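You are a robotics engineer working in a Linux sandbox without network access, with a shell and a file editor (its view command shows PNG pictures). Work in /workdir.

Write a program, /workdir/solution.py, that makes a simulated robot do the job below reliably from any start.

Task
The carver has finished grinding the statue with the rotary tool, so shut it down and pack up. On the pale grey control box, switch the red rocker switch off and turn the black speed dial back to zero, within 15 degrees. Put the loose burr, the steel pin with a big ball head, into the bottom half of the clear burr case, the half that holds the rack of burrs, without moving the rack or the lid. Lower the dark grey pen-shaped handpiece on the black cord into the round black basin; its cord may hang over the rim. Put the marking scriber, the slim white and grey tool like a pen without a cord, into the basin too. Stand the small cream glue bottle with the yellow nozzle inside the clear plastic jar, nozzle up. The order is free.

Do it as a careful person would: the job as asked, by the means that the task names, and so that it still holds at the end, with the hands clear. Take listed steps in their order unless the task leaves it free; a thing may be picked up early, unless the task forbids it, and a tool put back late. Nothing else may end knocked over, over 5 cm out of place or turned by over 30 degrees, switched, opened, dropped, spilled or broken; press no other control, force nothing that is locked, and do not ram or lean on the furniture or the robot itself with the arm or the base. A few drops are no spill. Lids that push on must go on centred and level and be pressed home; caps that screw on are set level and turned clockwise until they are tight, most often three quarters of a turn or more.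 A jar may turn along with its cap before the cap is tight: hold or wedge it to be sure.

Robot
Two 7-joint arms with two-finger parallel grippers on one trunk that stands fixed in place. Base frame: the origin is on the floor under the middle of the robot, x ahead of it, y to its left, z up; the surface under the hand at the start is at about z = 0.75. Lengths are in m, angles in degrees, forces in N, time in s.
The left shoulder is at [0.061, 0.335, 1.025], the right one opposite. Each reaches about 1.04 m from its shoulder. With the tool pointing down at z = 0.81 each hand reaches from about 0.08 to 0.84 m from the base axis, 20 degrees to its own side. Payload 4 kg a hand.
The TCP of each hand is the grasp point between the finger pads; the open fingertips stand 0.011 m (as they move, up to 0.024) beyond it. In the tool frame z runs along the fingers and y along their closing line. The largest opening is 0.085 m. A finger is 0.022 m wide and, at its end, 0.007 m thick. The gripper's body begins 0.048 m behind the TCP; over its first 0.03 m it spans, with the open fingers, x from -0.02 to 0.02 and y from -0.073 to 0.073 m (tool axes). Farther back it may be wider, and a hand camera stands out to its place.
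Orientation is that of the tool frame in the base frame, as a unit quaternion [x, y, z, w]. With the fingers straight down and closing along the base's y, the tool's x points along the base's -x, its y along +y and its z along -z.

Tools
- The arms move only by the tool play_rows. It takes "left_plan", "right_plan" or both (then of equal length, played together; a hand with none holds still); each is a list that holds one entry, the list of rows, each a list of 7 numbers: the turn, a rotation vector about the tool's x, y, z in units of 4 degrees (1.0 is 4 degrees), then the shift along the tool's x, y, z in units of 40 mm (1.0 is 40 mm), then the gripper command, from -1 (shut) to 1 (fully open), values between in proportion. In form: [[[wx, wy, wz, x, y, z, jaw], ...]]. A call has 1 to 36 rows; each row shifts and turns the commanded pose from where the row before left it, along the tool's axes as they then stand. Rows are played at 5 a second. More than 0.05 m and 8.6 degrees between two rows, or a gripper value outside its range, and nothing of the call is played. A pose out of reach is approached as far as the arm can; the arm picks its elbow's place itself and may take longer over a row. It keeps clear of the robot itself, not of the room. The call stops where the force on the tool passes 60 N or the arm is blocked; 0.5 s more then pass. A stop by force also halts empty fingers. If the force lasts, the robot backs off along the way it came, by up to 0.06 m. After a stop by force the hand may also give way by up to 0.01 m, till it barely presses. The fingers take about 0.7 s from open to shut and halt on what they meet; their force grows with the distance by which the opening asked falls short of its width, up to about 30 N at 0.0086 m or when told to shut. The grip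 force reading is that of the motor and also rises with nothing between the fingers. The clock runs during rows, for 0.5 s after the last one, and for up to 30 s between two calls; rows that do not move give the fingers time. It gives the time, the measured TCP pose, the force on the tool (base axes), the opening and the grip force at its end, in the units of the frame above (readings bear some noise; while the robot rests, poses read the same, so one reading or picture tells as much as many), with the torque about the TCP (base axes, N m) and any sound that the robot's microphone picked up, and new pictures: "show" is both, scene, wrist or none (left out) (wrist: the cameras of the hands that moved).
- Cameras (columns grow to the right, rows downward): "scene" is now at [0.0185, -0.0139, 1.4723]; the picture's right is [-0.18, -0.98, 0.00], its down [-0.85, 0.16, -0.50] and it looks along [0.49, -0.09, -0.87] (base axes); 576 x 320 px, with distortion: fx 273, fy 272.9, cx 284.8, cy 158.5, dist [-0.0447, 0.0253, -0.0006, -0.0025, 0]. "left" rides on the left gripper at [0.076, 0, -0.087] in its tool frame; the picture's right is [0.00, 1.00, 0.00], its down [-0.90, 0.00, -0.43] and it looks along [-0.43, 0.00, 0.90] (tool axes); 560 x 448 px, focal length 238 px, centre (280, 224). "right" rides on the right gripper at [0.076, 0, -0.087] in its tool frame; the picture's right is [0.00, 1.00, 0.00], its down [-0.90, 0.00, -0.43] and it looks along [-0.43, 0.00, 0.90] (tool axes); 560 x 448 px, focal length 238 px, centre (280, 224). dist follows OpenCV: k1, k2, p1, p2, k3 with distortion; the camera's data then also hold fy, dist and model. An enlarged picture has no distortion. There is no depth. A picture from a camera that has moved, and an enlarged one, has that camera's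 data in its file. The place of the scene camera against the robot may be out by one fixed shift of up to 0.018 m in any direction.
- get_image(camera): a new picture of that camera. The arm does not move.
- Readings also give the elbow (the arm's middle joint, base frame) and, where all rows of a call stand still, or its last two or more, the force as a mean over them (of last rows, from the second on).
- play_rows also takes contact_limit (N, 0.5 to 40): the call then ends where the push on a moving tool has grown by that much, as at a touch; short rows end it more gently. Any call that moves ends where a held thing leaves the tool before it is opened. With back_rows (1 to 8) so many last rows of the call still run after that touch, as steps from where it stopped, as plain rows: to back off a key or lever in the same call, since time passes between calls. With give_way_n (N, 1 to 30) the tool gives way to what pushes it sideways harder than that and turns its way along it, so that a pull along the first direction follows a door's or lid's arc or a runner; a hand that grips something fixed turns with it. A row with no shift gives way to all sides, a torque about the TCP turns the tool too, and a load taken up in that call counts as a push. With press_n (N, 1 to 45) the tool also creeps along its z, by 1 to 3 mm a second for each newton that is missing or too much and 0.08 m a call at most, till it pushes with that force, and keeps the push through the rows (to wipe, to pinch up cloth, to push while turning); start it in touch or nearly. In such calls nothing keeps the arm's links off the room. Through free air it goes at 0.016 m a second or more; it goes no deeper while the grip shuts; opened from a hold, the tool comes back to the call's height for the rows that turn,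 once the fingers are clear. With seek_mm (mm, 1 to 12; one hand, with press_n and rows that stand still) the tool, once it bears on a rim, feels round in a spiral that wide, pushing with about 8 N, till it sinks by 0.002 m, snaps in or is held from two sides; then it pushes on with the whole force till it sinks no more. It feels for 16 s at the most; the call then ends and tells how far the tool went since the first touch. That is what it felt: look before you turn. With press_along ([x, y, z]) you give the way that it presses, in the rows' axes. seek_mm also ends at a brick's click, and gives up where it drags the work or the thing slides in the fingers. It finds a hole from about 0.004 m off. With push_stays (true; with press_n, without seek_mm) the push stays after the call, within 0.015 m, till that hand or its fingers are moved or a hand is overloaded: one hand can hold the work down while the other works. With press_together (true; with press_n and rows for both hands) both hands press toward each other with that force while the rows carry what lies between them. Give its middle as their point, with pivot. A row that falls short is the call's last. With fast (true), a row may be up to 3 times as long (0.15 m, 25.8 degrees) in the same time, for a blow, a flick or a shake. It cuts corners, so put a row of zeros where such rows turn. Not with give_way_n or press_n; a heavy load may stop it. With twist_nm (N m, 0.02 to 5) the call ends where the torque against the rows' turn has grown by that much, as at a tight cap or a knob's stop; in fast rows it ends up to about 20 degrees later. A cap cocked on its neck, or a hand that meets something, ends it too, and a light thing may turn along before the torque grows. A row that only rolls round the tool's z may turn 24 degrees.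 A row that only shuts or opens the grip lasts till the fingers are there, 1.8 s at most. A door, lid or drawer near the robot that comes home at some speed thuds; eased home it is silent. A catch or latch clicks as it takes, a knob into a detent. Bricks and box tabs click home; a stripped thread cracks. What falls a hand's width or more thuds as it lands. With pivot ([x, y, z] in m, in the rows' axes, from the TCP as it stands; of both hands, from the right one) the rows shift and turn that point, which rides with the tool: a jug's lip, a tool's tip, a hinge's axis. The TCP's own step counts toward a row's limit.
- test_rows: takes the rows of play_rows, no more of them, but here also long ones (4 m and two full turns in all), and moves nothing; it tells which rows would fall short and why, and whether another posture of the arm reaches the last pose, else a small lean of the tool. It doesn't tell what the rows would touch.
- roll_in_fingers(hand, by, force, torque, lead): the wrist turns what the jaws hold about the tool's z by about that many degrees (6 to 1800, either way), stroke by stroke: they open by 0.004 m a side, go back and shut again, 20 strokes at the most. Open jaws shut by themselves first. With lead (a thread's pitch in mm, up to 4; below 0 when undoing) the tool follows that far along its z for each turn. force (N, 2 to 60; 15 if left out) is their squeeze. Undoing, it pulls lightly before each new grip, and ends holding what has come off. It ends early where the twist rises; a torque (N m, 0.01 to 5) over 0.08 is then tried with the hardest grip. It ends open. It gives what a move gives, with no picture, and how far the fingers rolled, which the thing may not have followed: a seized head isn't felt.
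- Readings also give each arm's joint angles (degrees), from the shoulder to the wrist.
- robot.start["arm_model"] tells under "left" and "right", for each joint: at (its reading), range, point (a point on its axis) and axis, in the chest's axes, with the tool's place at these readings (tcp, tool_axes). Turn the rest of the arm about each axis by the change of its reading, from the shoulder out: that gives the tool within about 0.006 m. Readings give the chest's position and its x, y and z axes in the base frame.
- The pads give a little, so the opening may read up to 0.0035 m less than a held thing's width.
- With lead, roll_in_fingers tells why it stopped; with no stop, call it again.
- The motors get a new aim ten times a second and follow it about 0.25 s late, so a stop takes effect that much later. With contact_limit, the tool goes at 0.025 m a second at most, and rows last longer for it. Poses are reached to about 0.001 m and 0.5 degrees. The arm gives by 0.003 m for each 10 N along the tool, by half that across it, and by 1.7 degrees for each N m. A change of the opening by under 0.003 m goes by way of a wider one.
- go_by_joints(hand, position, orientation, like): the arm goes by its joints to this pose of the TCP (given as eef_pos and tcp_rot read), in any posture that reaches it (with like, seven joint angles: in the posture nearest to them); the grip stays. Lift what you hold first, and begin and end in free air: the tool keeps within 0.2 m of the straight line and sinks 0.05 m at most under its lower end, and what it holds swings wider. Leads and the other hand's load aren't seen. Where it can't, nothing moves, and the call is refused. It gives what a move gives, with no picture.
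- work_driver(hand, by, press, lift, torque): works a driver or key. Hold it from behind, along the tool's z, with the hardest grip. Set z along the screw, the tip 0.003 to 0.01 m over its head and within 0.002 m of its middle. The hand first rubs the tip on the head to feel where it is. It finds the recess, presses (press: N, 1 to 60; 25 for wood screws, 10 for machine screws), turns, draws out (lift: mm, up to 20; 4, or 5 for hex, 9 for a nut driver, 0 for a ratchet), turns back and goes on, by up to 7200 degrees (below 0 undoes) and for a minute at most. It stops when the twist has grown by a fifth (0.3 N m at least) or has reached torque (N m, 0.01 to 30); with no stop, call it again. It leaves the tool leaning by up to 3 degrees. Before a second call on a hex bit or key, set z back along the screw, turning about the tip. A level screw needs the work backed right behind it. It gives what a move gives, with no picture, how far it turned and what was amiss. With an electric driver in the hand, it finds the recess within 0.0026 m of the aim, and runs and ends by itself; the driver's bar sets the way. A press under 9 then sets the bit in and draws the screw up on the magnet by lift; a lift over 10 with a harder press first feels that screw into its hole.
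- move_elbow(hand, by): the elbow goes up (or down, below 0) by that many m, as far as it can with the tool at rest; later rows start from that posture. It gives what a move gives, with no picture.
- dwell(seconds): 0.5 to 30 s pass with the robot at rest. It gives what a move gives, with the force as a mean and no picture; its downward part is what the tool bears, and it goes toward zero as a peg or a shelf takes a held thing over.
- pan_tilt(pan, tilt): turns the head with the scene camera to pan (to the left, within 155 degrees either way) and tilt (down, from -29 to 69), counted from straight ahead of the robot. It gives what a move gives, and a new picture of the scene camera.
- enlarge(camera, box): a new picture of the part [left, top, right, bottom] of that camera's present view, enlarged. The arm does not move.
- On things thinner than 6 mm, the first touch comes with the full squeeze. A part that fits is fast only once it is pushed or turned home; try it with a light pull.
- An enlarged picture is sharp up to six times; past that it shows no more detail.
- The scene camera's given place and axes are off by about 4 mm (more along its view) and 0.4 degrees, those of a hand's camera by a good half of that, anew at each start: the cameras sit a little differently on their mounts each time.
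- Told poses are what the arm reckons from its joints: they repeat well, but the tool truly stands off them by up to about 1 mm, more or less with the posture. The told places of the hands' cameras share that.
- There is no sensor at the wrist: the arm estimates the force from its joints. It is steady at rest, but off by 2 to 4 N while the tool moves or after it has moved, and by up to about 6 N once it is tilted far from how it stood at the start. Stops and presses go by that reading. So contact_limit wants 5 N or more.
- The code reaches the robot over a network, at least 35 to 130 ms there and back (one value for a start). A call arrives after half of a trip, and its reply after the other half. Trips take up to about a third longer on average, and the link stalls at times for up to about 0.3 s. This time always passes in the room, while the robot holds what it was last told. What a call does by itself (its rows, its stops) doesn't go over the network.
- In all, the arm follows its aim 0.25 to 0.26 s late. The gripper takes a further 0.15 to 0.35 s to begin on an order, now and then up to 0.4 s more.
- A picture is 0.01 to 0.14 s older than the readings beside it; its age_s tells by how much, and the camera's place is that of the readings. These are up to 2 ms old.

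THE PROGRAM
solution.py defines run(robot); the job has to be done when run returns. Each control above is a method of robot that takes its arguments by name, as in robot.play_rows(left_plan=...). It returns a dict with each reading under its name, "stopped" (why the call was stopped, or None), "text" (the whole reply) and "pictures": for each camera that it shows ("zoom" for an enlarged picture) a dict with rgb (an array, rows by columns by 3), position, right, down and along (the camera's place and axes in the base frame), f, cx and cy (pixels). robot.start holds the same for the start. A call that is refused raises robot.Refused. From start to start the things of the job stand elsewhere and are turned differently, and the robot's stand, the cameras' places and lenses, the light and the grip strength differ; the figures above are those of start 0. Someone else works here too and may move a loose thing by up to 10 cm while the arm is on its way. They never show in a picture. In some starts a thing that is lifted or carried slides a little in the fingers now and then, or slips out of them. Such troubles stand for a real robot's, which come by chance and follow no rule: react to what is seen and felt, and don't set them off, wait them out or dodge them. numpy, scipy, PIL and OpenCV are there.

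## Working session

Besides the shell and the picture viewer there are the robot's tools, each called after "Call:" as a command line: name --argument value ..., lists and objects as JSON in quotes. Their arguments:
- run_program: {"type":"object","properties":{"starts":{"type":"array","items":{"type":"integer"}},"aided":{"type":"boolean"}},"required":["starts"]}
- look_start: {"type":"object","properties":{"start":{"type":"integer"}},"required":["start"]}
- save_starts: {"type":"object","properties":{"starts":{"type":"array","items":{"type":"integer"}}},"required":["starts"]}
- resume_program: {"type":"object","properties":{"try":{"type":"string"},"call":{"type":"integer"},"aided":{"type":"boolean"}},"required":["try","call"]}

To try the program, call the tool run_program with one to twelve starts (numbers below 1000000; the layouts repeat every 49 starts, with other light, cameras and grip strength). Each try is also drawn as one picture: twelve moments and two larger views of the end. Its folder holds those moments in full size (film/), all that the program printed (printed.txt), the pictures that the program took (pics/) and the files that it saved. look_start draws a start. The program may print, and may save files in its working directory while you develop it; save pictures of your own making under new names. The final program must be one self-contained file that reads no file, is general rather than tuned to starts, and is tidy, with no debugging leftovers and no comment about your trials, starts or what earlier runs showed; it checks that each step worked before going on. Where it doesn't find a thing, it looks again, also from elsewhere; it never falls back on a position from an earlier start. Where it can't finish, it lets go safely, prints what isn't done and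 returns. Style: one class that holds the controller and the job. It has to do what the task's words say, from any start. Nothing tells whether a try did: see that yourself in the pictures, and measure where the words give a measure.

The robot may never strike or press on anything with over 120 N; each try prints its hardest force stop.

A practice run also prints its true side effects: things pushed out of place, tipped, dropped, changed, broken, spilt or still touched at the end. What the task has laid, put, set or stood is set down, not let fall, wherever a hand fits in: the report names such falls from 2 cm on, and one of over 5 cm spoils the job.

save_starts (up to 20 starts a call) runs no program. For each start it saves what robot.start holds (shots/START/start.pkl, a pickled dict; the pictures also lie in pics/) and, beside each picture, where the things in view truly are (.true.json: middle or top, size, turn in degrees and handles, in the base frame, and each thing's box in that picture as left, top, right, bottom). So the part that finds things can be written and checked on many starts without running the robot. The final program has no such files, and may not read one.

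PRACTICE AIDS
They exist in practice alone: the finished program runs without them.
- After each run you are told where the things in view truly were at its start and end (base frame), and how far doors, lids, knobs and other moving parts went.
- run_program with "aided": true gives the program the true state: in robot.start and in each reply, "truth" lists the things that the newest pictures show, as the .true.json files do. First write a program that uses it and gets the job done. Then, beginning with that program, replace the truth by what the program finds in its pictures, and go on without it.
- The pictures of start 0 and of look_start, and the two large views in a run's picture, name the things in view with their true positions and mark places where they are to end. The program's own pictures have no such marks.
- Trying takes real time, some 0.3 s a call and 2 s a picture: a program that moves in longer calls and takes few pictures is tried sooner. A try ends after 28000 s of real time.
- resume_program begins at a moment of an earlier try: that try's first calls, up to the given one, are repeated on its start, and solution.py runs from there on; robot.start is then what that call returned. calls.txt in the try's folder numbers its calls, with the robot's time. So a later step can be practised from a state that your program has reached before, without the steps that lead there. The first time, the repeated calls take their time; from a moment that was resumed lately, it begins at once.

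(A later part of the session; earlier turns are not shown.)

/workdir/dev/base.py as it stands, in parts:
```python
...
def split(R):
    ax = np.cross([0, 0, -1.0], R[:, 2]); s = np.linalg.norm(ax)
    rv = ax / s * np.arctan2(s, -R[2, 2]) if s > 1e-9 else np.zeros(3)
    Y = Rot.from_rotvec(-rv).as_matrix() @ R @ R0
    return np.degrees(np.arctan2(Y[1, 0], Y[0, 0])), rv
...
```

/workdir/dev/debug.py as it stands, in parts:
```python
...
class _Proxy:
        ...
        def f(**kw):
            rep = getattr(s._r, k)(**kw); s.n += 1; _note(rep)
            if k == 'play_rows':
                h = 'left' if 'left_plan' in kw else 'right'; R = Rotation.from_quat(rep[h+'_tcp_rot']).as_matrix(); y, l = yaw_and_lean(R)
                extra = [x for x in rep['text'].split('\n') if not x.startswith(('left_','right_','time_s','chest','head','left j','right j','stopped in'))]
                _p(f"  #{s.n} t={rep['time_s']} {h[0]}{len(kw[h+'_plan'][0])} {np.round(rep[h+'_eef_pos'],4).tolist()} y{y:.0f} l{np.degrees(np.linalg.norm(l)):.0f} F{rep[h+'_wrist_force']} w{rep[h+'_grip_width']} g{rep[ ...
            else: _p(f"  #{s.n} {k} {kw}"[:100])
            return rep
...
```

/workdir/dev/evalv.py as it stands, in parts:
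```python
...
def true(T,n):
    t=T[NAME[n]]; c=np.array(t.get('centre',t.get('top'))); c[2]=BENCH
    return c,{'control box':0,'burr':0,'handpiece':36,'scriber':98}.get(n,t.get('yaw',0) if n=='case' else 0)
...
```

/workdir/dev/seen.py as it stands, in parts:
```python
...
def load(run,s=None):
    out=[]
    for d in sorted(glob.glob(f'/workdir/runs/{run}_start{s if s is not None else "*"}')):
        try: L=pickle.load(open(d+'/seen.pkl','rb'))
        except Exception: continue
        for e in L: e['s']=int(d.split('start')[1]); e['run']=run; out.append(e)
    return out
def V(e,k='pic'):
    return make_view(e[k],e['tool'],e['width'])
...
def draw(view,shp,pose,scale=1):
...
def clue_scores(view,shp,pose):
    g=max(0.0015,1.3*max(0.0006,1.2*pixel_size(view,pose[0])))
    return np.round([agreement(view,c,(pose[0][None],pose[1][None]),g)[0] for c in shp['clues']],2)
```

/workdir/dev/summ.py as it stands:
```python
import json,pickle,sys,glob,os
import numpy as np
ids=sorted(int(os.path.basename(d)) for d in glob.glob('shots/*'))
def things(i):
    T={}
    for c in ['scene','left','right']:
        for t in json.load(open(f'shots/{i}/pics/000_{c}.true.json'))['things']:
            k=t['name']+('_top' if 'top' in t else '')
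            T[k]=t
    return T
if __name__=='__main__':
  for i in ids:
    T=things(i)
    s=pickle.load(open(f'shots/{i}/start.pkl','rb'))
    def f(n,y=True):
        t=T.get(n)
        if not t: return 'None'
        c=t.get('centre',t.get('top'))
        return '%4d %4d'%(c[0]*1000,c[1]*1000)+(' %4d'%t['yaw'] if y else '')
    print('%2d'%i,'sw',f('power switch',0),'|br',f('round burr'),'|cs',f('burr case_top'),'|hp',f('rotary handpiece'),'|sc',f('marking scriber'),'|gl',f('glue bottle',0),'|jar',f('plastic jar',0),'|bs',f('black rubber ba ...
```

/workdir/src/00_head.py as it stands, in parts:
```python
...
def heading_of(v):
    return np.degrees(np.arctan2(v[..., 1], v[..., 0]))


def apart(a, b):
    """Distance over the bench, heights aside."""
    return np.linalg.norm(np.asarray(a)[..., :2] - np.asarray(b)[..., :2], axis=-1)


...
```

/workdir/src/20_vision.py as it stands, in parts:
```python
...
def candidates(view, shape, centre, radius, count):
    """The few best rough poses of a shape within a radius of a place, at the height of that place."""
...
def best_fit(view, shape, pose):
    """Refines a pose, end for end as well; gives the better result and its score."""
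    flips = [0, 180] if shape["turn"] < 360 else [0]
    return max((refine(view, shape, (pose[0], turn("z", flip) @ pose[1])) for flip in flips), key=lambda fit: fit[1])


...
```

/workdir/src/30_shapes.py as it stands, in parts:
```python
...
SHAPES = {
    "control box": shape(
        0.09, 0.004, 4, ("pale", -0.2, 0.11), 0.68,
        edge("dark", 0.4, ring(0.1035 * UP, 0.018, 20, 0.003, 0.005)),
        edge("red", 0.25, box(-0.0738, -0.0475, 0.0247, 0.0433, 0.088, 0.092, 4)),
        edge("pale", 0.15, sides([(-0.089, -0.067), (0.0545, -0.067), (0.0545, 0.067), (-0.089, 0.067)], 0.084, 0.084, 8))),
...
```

```bash
cd /workdir/dev; cat t8.py; cat util.py | head -40
```

```text
exec(open('/workdir/dev/evalv.py').read())
exec(open('/workdir/src/40_plans.py').read())
os=__import__('os'); os.chdir('/workdir')
from summ import things
name=sys.argv[1]
for i in range(49):
    T=things(i); P={}
    for n in BULK:
        if NAME.get(n) in T: c,h=true(T,n); P[n]=(c,turn('z',h))
    if name=='fallen bottle': P[name]=(P.pop('bottle')[0],turn('z',i*37))
    job=CHORES[name]
    if name not in P or job['target'] not in P: print(i,'missing'); continue
    obs=np.vstack([p[0]+BULK[n]@p[1].T for n,p in P.items() if n!=name])
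    rests=job['rests'](P[job['target']],heading_of(P['control box'][0]-P['basin'][0]))
    t=time.time(); out=[]
    for hand in (['right','left'] if name=='burr' else ['left']):
        c,g=best_grasp(hand,job,P[name],rests,obs,[]); cr,tool=best_rest(hand,job,g,rests,obs); G=compose(P[name],g)
        f=lambda p:f"y{yaw_and_lean(p[1])[0]:.0f} l{np.degrees(np.linalg.norm(yaw_and_lean(p[1])[1])):.0f} s{strain(hand,p):.1f} c{clearance((p[0][None],p[1][None]),job['release'],obs)[0]*1000:.0f}"
        loc=compose(inverse(P[job['target']]),compose(tool,inverse(g)))
        out.append(f"{hand[0]} {c:.1f} pick {f(G)} rest {f(tool)} at {np.round(loc[0]*1000).astype(int)}")
    print(i,f"{time.time()-t:.1f}s",' | '.join(out))
import json,cv2,numpy as np,glob,os,pickle,sys
sys.path.insert(0,'/workdir/dev')
from mont import mont
def load(f):
    f=f.replace('.png','')
    j=json.load(open(f+'.json')); p={k:(np.array(v) if isinstance(v,list) else v) for k,v in j.items()}
    p['rgb']=cv2.imread(f+'.png')[...,::-1].copy(); return p
def proj(p,G):
    d=np.asarray(G,float)-p['position']; dd=d@p['along']
    return np.stack([p['cx']+p['f']*(d@p['right'])/dd, p['cy']+p['f']*(d@p['down'])/dd],-1)
def back(p,u,v,z):
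    r=p['along']+(u-p['cx'])/p['f']*p['right']+(v-p['cy'])/p['f']*p['down']
    return p['position']+r*(z-p['position'][2])/r[2]
def plane(p,O,a,b,ra,rb,r,grid=0.01):
    s=np.arange(ra[0],ra[1],r); t=np.arange(rb[1],rb[0],-r)
    G=np.array(O)+s[None,:,None]*np.array(a)+t[:,None,None]*np.array(b)
    uv=proj(p,G)-0.5
    im=cv2.remap(p['rgb'][...,::-1],uv[...,0].astype('f4'),uv[...,1].astype('f4'),cv2.INTER_CUBIC).copy()
    if grid:
        ov=im.copy()
        for x in np.arange(np.ceil(ra[0]/grid)*grid,ra[1],grid): 
            c=int(round((x-ra[0])/r)); cv2.line(ov,(c,0),(c,len(t)),(255,255,0) if abs(x)<1e-6 else (0,200,0),1)
        for y in np.arange(np.ceil(rb[0]/grid)*grid,rb[1],grid): 
            c=int(round((rb[1]-y)/r)); cv2.line(ov,(0,c),(len(s),c),(255,255,0) if abs(y)<1e-6 else (0,200,0),1)
        im=cv2.addWeighted(im,0.6,ov,0.4,0)
    return im
def unit(a): a=np.radians(a); return np.array([np.cos(a),np.sin(a),0.])
```

```bash
cd /workdir/dev; cat > t9.py <<'E'
from seen import *
L=[e for e in load('011',66) if e['name']=='case']
e=L[-1]; ims=[]
for e in (L[2],L[-1]):
    v=V(e,'zoom'); 
    c=candidates(v,SHAPES['burr'],np.array([.222,-.25,.75]),0.05,5)
    fits=sorted((best_fit(v,SHAPES['burr'],p) for p in c),key=lambda f:-f[1])
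    for p,s in fits[:3]: print(e['n'],np.round(p[0],3),heading_of(p[1][:,0]).round(),round(s,2),clue_scores(v,SHAPES['burr'],p))
    ims.append(draw(v,SHAPES['burr'],fits[0][0],1.5))
cv2.imwrite('/workdir/view/a.png',np.hstack(ims))
# did anything move between looks?
for run in ('009','010','011'):
    A=load(run); first={}
    for e in A:
        if not e['found']: continue
        k=(e['s'],e['name'])
        if k in first and apart(first[k][0],e['found'][0])>0.008 and not (e['name']=='bottle' and e['centre'][2]>0.751): print(run,k,e['n'],np.round(first[k][0],3),np.round(e['found'][0],3))
        first[k]=e['found']
E
python3 t9.py
```

```text
68 [ 0.22  -0.251  0.75 ] -83.0 0.99 [1.   1.   0.99 1.   0.98]
68 [ 0.218 -0.23   0.75 ] -81.0 0.55 [0.55 0.58 0.47 0.92 0.37]
68 [ 0.191 -0.249  0.75 ] -60.0 0.5 [0.39 0.61 0.53 0.79 0.3 ]
68 [ 0.22  -0.251  0.75 ] -83.0 0.99 [1.   1.   0.99 1.   0.98]
68 [ 0.218 -0.23   0.75 ] -81.0 0.55 [0.55 0.58 0.47 0.92 0.37]
68 [ 0.191 -0.249  0.75 ] -60.0 0.5 [0.39 0.61 0.53 0.79 0.3 ]
010 (58, 'burr') 81 [ 0.434 -0.34   0.75 ] [ 0.506 -0.164  0.75 ]
010 (58, 'burr') 100 [ 0.506 -0.164  0.75 ] [ 0.982 -0.196  0.75 ]
010 (94, 'burr') 97 [ 0.384 -0.34   0.75 ] [ 0.878 -0.191  0.75 ]
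010 (94, 'burr') 100 [ 0.878 -0.191  0.75 ] [ 0.787 -0.111  0.75 ]
010 (94, 'burr') 103 [ 0.787 -0.111  0.75 ] [ 0.873 -0.188  0.75 ]
010 (94, 'burr') 106 [ 0.873 -0.188  0.75 ] [ 0.786 -0.11   0.75 ]
011 (87, 'basin') 82 [0.332 0.055 0.75 ] [0.342 0.036 0.75 ]
011 (94, 'burr') 76 [ 0.384 -0.339  0.75 ] [ 0.371 -0.254  0.75 ]
```

View /workdir/view/a.png

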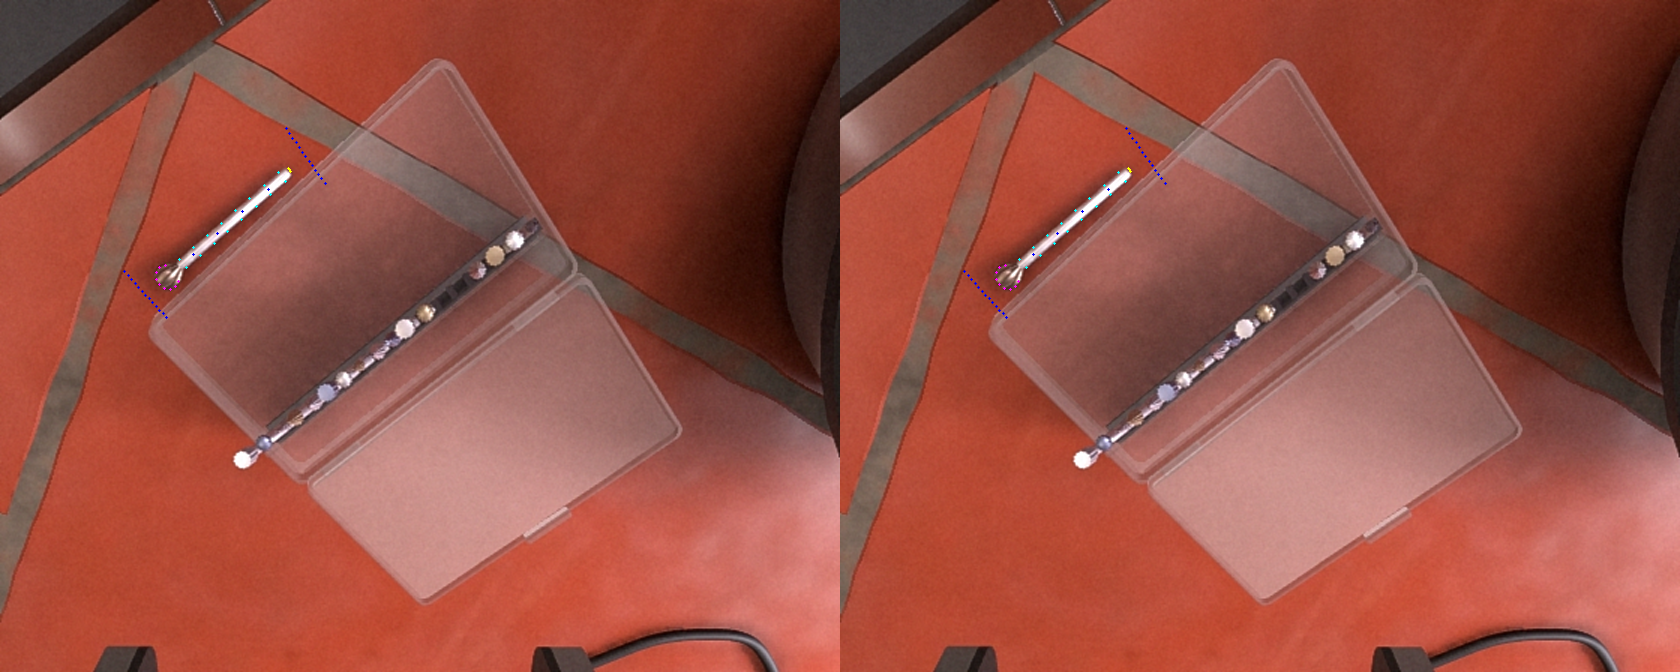

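```bash
cd /workdir/runs; grep -n 'SPOT basin\|^>\(stow\|lower\|is_stowed\)' 011_start87/log.txt | cut -c1-150; cut -c1-150 011_start87/log.txt | grep -v 'get_image\|enlarge' | awk '/#60 /{f=1} f' | sed -n 1,32p
```

```text
6:  SPOT basin #4 [0.70 0.69 0.63 0.57 z0.63] at [0.3316, 0.0548, 0.75] h0 cal [-2.0, 2.0, 9.0]
71:>is_stowed burr [150s]
73:>stow burr [150s]
95:>lower right 0 [187s]
102:>is_stowed burr [214s]
110:>is_stowed scriber [228s]
112:>stow scriber [228s]
132:  SPOT basin #80 [0.58 0.57 0.36 0.38 0.37 0.58 0.58] NONE cal [2.0, -2.0, -6.0]
135:  SPOT basin #82 [0.75 0.44 0.41 0.55 0.42 0.39 0.75] at [0.3416, 0.0358, 0.75] h0 cal [2.0, -2.0, -6.0]
136:>lower left 0.015 [265s]
144:>is_stowed scriber [289s]
148:  SPOT basin #90 [0.73 0.51 0.44 0.39 0.73 0.71] at [0.3437, 0.0391, 0.75] h0 cal [2.0, -2.0, -6.0]
151:>is_stowed handpiece [292s]
153:>stow handpiece [292s]
176:  SPOT basin #102 [0.59 0.58 0.37 0.39 0.37 0.59 0.59] at [0.3409, 0.037, 0.75] h0 cal [1.6, -1.6, -6.0]
177:>lower left 0.015 [357s]
185:>is_stowed handpiece [396s]
189:  SPOT basin #110 [0.71 0.48 0.46 0.40 0.40 0.71 0.72] at [0.3424, 0.039, 0.75] h0 cal [1.6, -1.6, -6.0]
192:>is_stowed bottle [400s]
194:>stow bottle [400s]
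215:>lower left 0.015 [427s]
223:>is_stowed bottle [450s]
```

```bash
cd /workdir/dev; cat > t9.py <<'E'
from seen import *
L=[e for e in load('011',87) if e['name']=='basin' and e['found']]
ims=[draw(V(e),SHAPES['basin'],e['found']) for e in (L[0],L[1],L[-1])]
cv2.imwrite('/workdir/view/a.png',np.hstack(ims))
import json
for t in json.load(open('/workdir/shots/38/pics/000_scene.true.json')):
    if 'basin' in t['name']: print(t)
for s in (52,53,54,55,58,65,66,70,82,86,87,94):
    import subprocess
    print(s, subprocess.getoutput(f"grep -o 'cal .*' /workdir/runs/011_start{s}/log.txt | uniq | tr '\n' ' '")[:330].replace('cal ',''))
E
python3 t9.py; grep -n 'SPOT' ../runs/011_start87/log.txt | cut -c1-150 | head -8
```

```text
6:  SPOT basin #4 [0.70 0.69 0.63 0.57 z0.63] at [0.3316, 0.0548, 0.75] h0 cal [-2.0, 2.0, 9.0]
8:  SPOT jar #5 [0.76 z0.67] at [0.3939, 0.3225, 0.75] h0 cal [-2.0, 2.0, 9.0]
10:  SPOT bottle #6 [0.88 z0.90] at [0.2902, 0.2246, 0.75] h0 cal [-2.0, 2.0, 9.0]
14:  SPOT scriber #9 [0.92 0.61 0.48 0.39 0.45 z0.94] at [0.5075, 0.263, 0.75] h98 cal [2.4, -1.6, -3.0]
16:  SPOT handpiece #10 [0.81 0.55 0.46 0.37 0.49 z0.84] at [0.6762, 0.2802, 0.75] h35 cal [2.4, -1.6, -3.0]
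21:  SPOT case #14 [0.91 0.78 0.78 0.67 0.79 z0.92] at [0.2878, -0.2354, 0.75] h110 cal [0.0, 0.0, 0.0]
23:  SPOT burr #15 [0.95 0.62 0.64 0.62 0.62 z0.99] at [0.3823, -0.3404, 0.75] h2 cal [0.0, 0.0, 0.0]
27:  SPOT control box #18 [0.85 0.73 0.38 0.37 0.36 z0.81] at [0.8013, -0.301, 0.75] h-0 cal [0.0, -3.6, -3.0]Traceback (most recent call last):
  File "/workdir/dev/t9.py", line 7, in <module>
    if 'basin' in t['name']: print(t)
                  ~^^^^^^^^
TypeError: string indices must be integers, not 'str'
```

View /workdir/view/a.png

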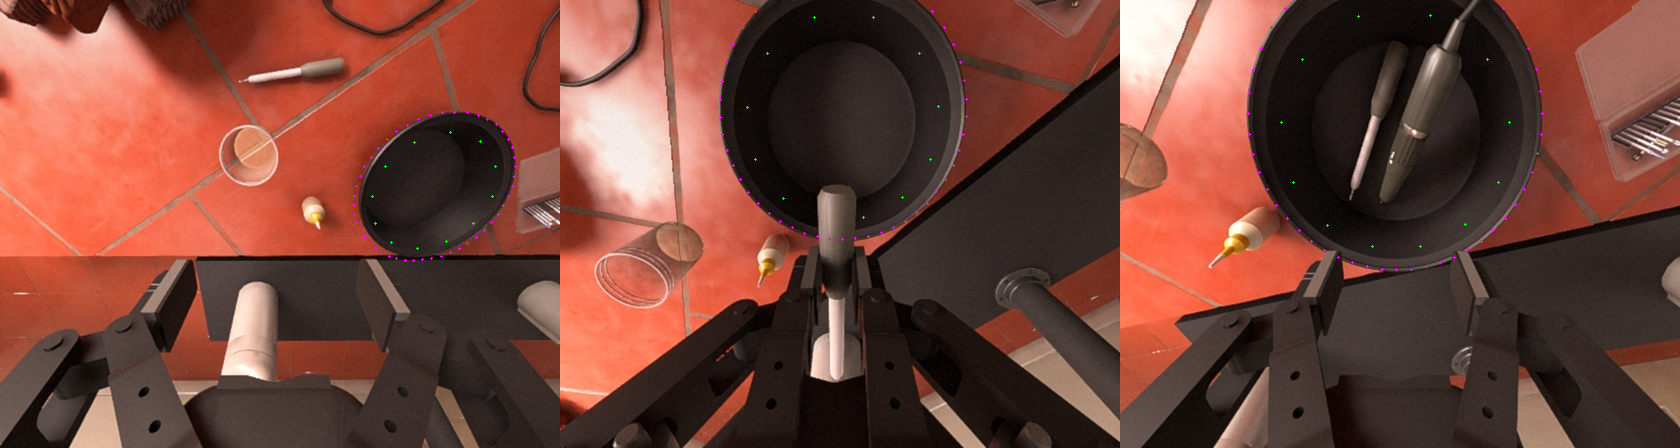

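```bash
cd /workdir/runs; for d in 011_start*; do echo $d; python3 - $d <<'E'
import sys,re,pickle
d=sys.argv[1]; L=pickle.load(open(d+'/seen.pkl','rb')); lines=[l for l in open(d+'/log.txt') if 'SPOT' in l]
for h in ('left','right'):
    out=[]
    for e,l in zip(L,lines):
        c=l.split('cal ')[1].strip().replace(' ','')
        if e['hand']==h and (not out or out[-1]!=c): out.append(c)
    print('  ',h[0],' '.join(out[:7]), '| basin', [re.findall(r'([\d.]+)\]',l)[0] for e,l in zip(L,lines) if e['name']=='basin'] if h=='left' else '')
E
done
```

```text
011_start52
   l [0.0,0.0,0.0] [2.4,1.2,-1.5] [0.4,1.6,3.0] [0.4,2.0,4.5] | basin ['0.94', '0.67', '0.76', '0.63', '0.76']
   r [0.0,0.0,0.0] [-2.4,0.8,3.0] [-2.0,0.8,3.0] | basin 
011_start53
   l [0.8,2.0,0.0] [1.6,1.2,-1.5] [2.0,1.2,-3.0] | basin ['0.85', '0.59', '0.71', '0.61', '0.72']
   r [0.0,0.0,0.0] [-1.2,-2.8,1.5] | basin 
011_start54
   l [0.0,0.0,0.0] [-2.0,-1.2,1.5] [-2.4,-1.2,1.5] | basin ['0.94', '0.70', '0.77', '0.70', '0.76']
   r [0.0,0.0,0.0] [-0.4,-1.2,3.0] [-0.8,-0.8,4.5] | basin 
011_start55
   l [0.4,0.4,0.0] [-0.8,-1.6,-1.5] | basin ['0.85', '0.62', '0.75', '0.64', '0.75']
   r [0.0,0.0,0.0] [-0.4,-2.0,1.5] | basin 
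011_start58
   l [4.0,-1.2,0.0] [3.2,-1.2,3.0] [2.8,-2.0,4.5] [2.8,-2.4,1.5] [2.8,-1.6,3.0] | basin ['0.93', '0.54', '0.64', '0.64', '0.74']
   r [0.0,0.0,0.0] [-1.6,0.4,3.0] [-1.6,0.8,3.0] | basin 
011_start65
   l [0.0,0.0,0.0] [0.0,-2.4,-1.5] [0.4,-2.4,-1.5] [0.0,-2.8,-1.5] | basin ['0.87', '0.65', '0.77', '0.70', '0.75']
   r [0.0,0.0,0.0] [0.0,-2.0,0.0] [0.4,-2.0,0.0] | basin 
011_start66
   l [0.0,-0.4,0.0] [-2.0,-2.0,3.0] [-2.0,-1.6,3.0] [-2.0,-2.0,3.0] | basin ['0.88', '0.58', '0.64', '0.56', '0.66']
   r [0.0,0.0,0.0] [0.0,-2.4,-1.5] [-0.4,-2.4,-1.5] [-0.4,-2.0,-1.5] | basin 
011_start70
   l [1.2,0.4,1.5] [-0.8,-4.8,4.5] | basin ['0.78', '0.64', '0.73', '0.60', '0.74']
   r [0.0,0.0,0.0] [-2.8,-0.8,6.0] | basin 
011_start82
   l [0.0,0.0,0.0] [1.2,-1.2,-3.0] [0.8,-0.4,1.5] [0.8,-0.8,-1.5] [0.4,-1.6,-4.5] | basin ['0.85', '0.49', '0.70', '0.60', '0.71', '0.70']
   r [0.8,2.0,3.0] [1.2,1.2,4.5] [0.8,1.6,4.5] [0.8,1.2,4.5] | basin 
011_start86
   l [0.8,1.2,1.5] [0.0,-0.8,3.0] [0.4,-0.8,3.0] | basin ['0.88', '0.61', '0.71', '0.60', '0.71']
   r [0.0,0.0,0.0] [-0.4,-1.2,-1.5] [-0.4,-1.6,-1.5] | basin 
011_start87
   l [-2.0,2.0,9.0] [2.4,-1.6,-3.0] [2.0,-2.0,-6.0] [1.6,-1.2,-4.5] [1.6,-1.6,-6.0] [2.4,-1.2,-3.0] | basin ['0.63', '0.58', '0.75', '0.71', '0.59', '0.72']
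   r [0.0,0.0,0.0] [0.0,-3.6,-3.0] [0.8,-3.2,-3.0] [0.4,-3.6,-3.0] | basin 
011_start94
   l [0.0,0.0,0.0] [0.0,2.0,-3.0] [0.4,2.4,6.0] [0.8,2.0,0.0] [0.0,1.6,-1.5] [0.8,2.0,0.0] [0.0,1.6,-1.5] | basin ['0.88', '0.60', '0.70', '0.59', '0.69']
   r [0.0,0.0,0.0] [-1.6,0.4,3.0] [-4.4,0.0,3.0] [-1.6,0.4,3.0] | basin 
```

```bash
cd /workdir/runs; for d in 011_start*; do echo $d $(grep LITTER $d/log.txt | awk '{printf "%s ", $2}') ' case:' $(grep 'SPOT case' $d/log.txt | grep -o '[0-9.]*\] [aN]' | tr -d ']a' | tr '\n' ' ') ' jar:' $(grep 'SPOT jar' $d/log.txt | grep -o '[0-9.]*\] [aN]' | tr -d ']a' | tr '\n' ' ') ' bottle:' $(grep 'SPOT bottle' $d/log.txt | grep -o '[0-9.]*\] [aN]' | tr -d ']a' | tr '\n' ' ') ' hp:' $(grep 'SPOT handp' $d/log.txt | grep -o '[0-9.]*\] [aN]' | tr -d ']a' | tr '\n' ' '); done; cat ../dev/evalv.py | head -30
```

```text
011_start52 1.39 17.52 49.08  case: 0.87 0.93 0.90  jar: 0.98 0.84 0.97  bottle: 0.88 0.89 0.87  hp: 0.81 0.58
011_start53 1.31 17.90 54.83  case: 0.81 0.91 0.89  jar: 0.96 0.98 0.99  bottle: 0.90 0.89 0.88  hp: 0.80 0.61
011_start54 1.51 17.45 54.52  case: 0.76 0.86 0.88  jar: 0.96 0.89 0.99  bottle: 0.86 0.87 0.82  hp: 0.78 0.24 N 0.73
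011_start55 1.57 17.69 54.11  case: 0.83 0.83 0.91  jar: 0.96 0.95 0.98  bottle: 0.84 0.88 0.91  hp: 0.84 0.58
011_start58 1.49 15.23 42.78  case: 0.76 0.83 0.90  jar: 0.98 0.94 0.97  bottle: 0.93 0.83 0.86  hp: 0.81 0.57
011_start65 0.98 14.07 27.35  case: 0.79 0.85 0.73  jar: 0.92 0.90 0.97  bottle: 0.92 0.79 0.89  hp: 0.81 0.19 N 0.77
011_start66 0.00 17.39 50.28  case: 0.86 0.94 0.92  jar: 0.97 0.86 0.97  bottle: 0.91 0.85 0.89  hp: 0.80 0.45 N 0.75
011_start70 1.23 16.29 50.24  case: 0.82 0.93 0.90  jar: 0.90 0.97 0.97  bottle: 0.79 0.89 0.90  hp: 0.76 0.43 N 0.73
011_start82 1.70 16.29 47.91  case: 0.74 N 0.73 N 0.72 N 0.87 0.76 0.76  jar: 0.91 0.88 0.98  bottle: 0.82 0.92 0.79  hp: 0.85 0.20 N 0.81
011_start86 1.50 15.88 49.22  case: 0.90 0.89 0.85  jar: 0.97 0.86 0.98  bottle: 0.86 0.87 0.77  hp: 0.80 0.48 N 0.75
011_start87 1.86 18.24 51.99  case: 0.92 0.90 0.83  jar: 0.67 0.98 0.98  bottle: 0.90 0.84 0.83  hp: 0.84 0.36 N 0.78
011_start94 0.19 0.54 12.56 41.34  case: 0.83 0.94 0.74 0.67 N 0.72 N 0.86  jar: 0.95 0.91 0.98  bottle: 0.82 0.84 0.88  hp: 0.88 0.70
import sys,time; sys.path.insert(0,'/workdir/dev')
import util; from util import mont,glob,pickle
exec(''.join(open(f).read() for f in sorted(glob.glob('/workdir/src/[0-3]*.py'))))
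D=pickle.load(open('/workdir/dev/cal.pkl','rb')) if 'RAW' not in globals() else {int(d.split('start')[1]):pickle.load(open(d+'/data.pkl','rb')) for d in sorted(glob.glob('/workdir/runs/009_*'))}
NAME={'control box':'speed dial','burr':'round burr','case':'burr case_top','handpiece':'rotary handpiece','scriber':'marking scriber','bottle':'glue bottle','jar':'plastic jar','basin':'black rubber basin_top'}
def true(T,n):
    t=T[NAME[n]]; c=np.array(t.get('centre',t.get('top'))); c[2]=BENCH
    return c,{'control box':0,'burr':0,'handpiece':36,'scriber':98}.get(n,t.get('yaw',0) if n=='case' else 0)
def draw(view,shp,pose,scale=1):
    im=cv2.resize(view['rgb'][...,::-1],None,fx=scale,fy=scale,interpolation=cv2.INTER_CUBIC).copy()
    for k,c in enumerate(shp['clues']):
        rows=c['rows']; pts=pose[0]+rows[:,:3]@pose[1].T
        if rows.shape[1]>3:
            o=normalised(np.cross(pts-view['position'],rows[:,3:6]@pose[1].T)); e=rows[:,7:]@pose[1].T
            pts=pts+e*np.sign((o*e).sum(-1,keepdims=True))+rows[:,6:7]*o
        for u,v in zip(*project(view,pts)):
            if abs(u)<3000 and abs(v)<3000: cv2.circle(im,(int(u*scale),int(v*scale)),1,[(0,255,0),(255,255,0),(255,0,255),(0,255,255),(255,0,0)][k%5],-1)
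    return im
def clue_scores(view,shp,pose):
    g=max(0.0015,1.3*max(0.0006,1.2*pixel_size(view,pose[0])))
    return np.round([agreement(view,c,(pose[0][None],pose[1][None]),g)[0] for c in shp['clues']],2)
def calibrated():
    for s in D:
        for h in ('right','left'):
            tot=0
            for e in D[s]:
                if e['hand']==h and e['tag'] in ('A','B','C','D','hburr','hscr','hglue'): tot=tot+fingertip_fit(make_view(e['pic']),(e['P'],e['R']),e['width'])
            sh=CAMERA_SHIFTS[tot.argmax()]
            for e in D[s]:
                if e['hand']==h:
```

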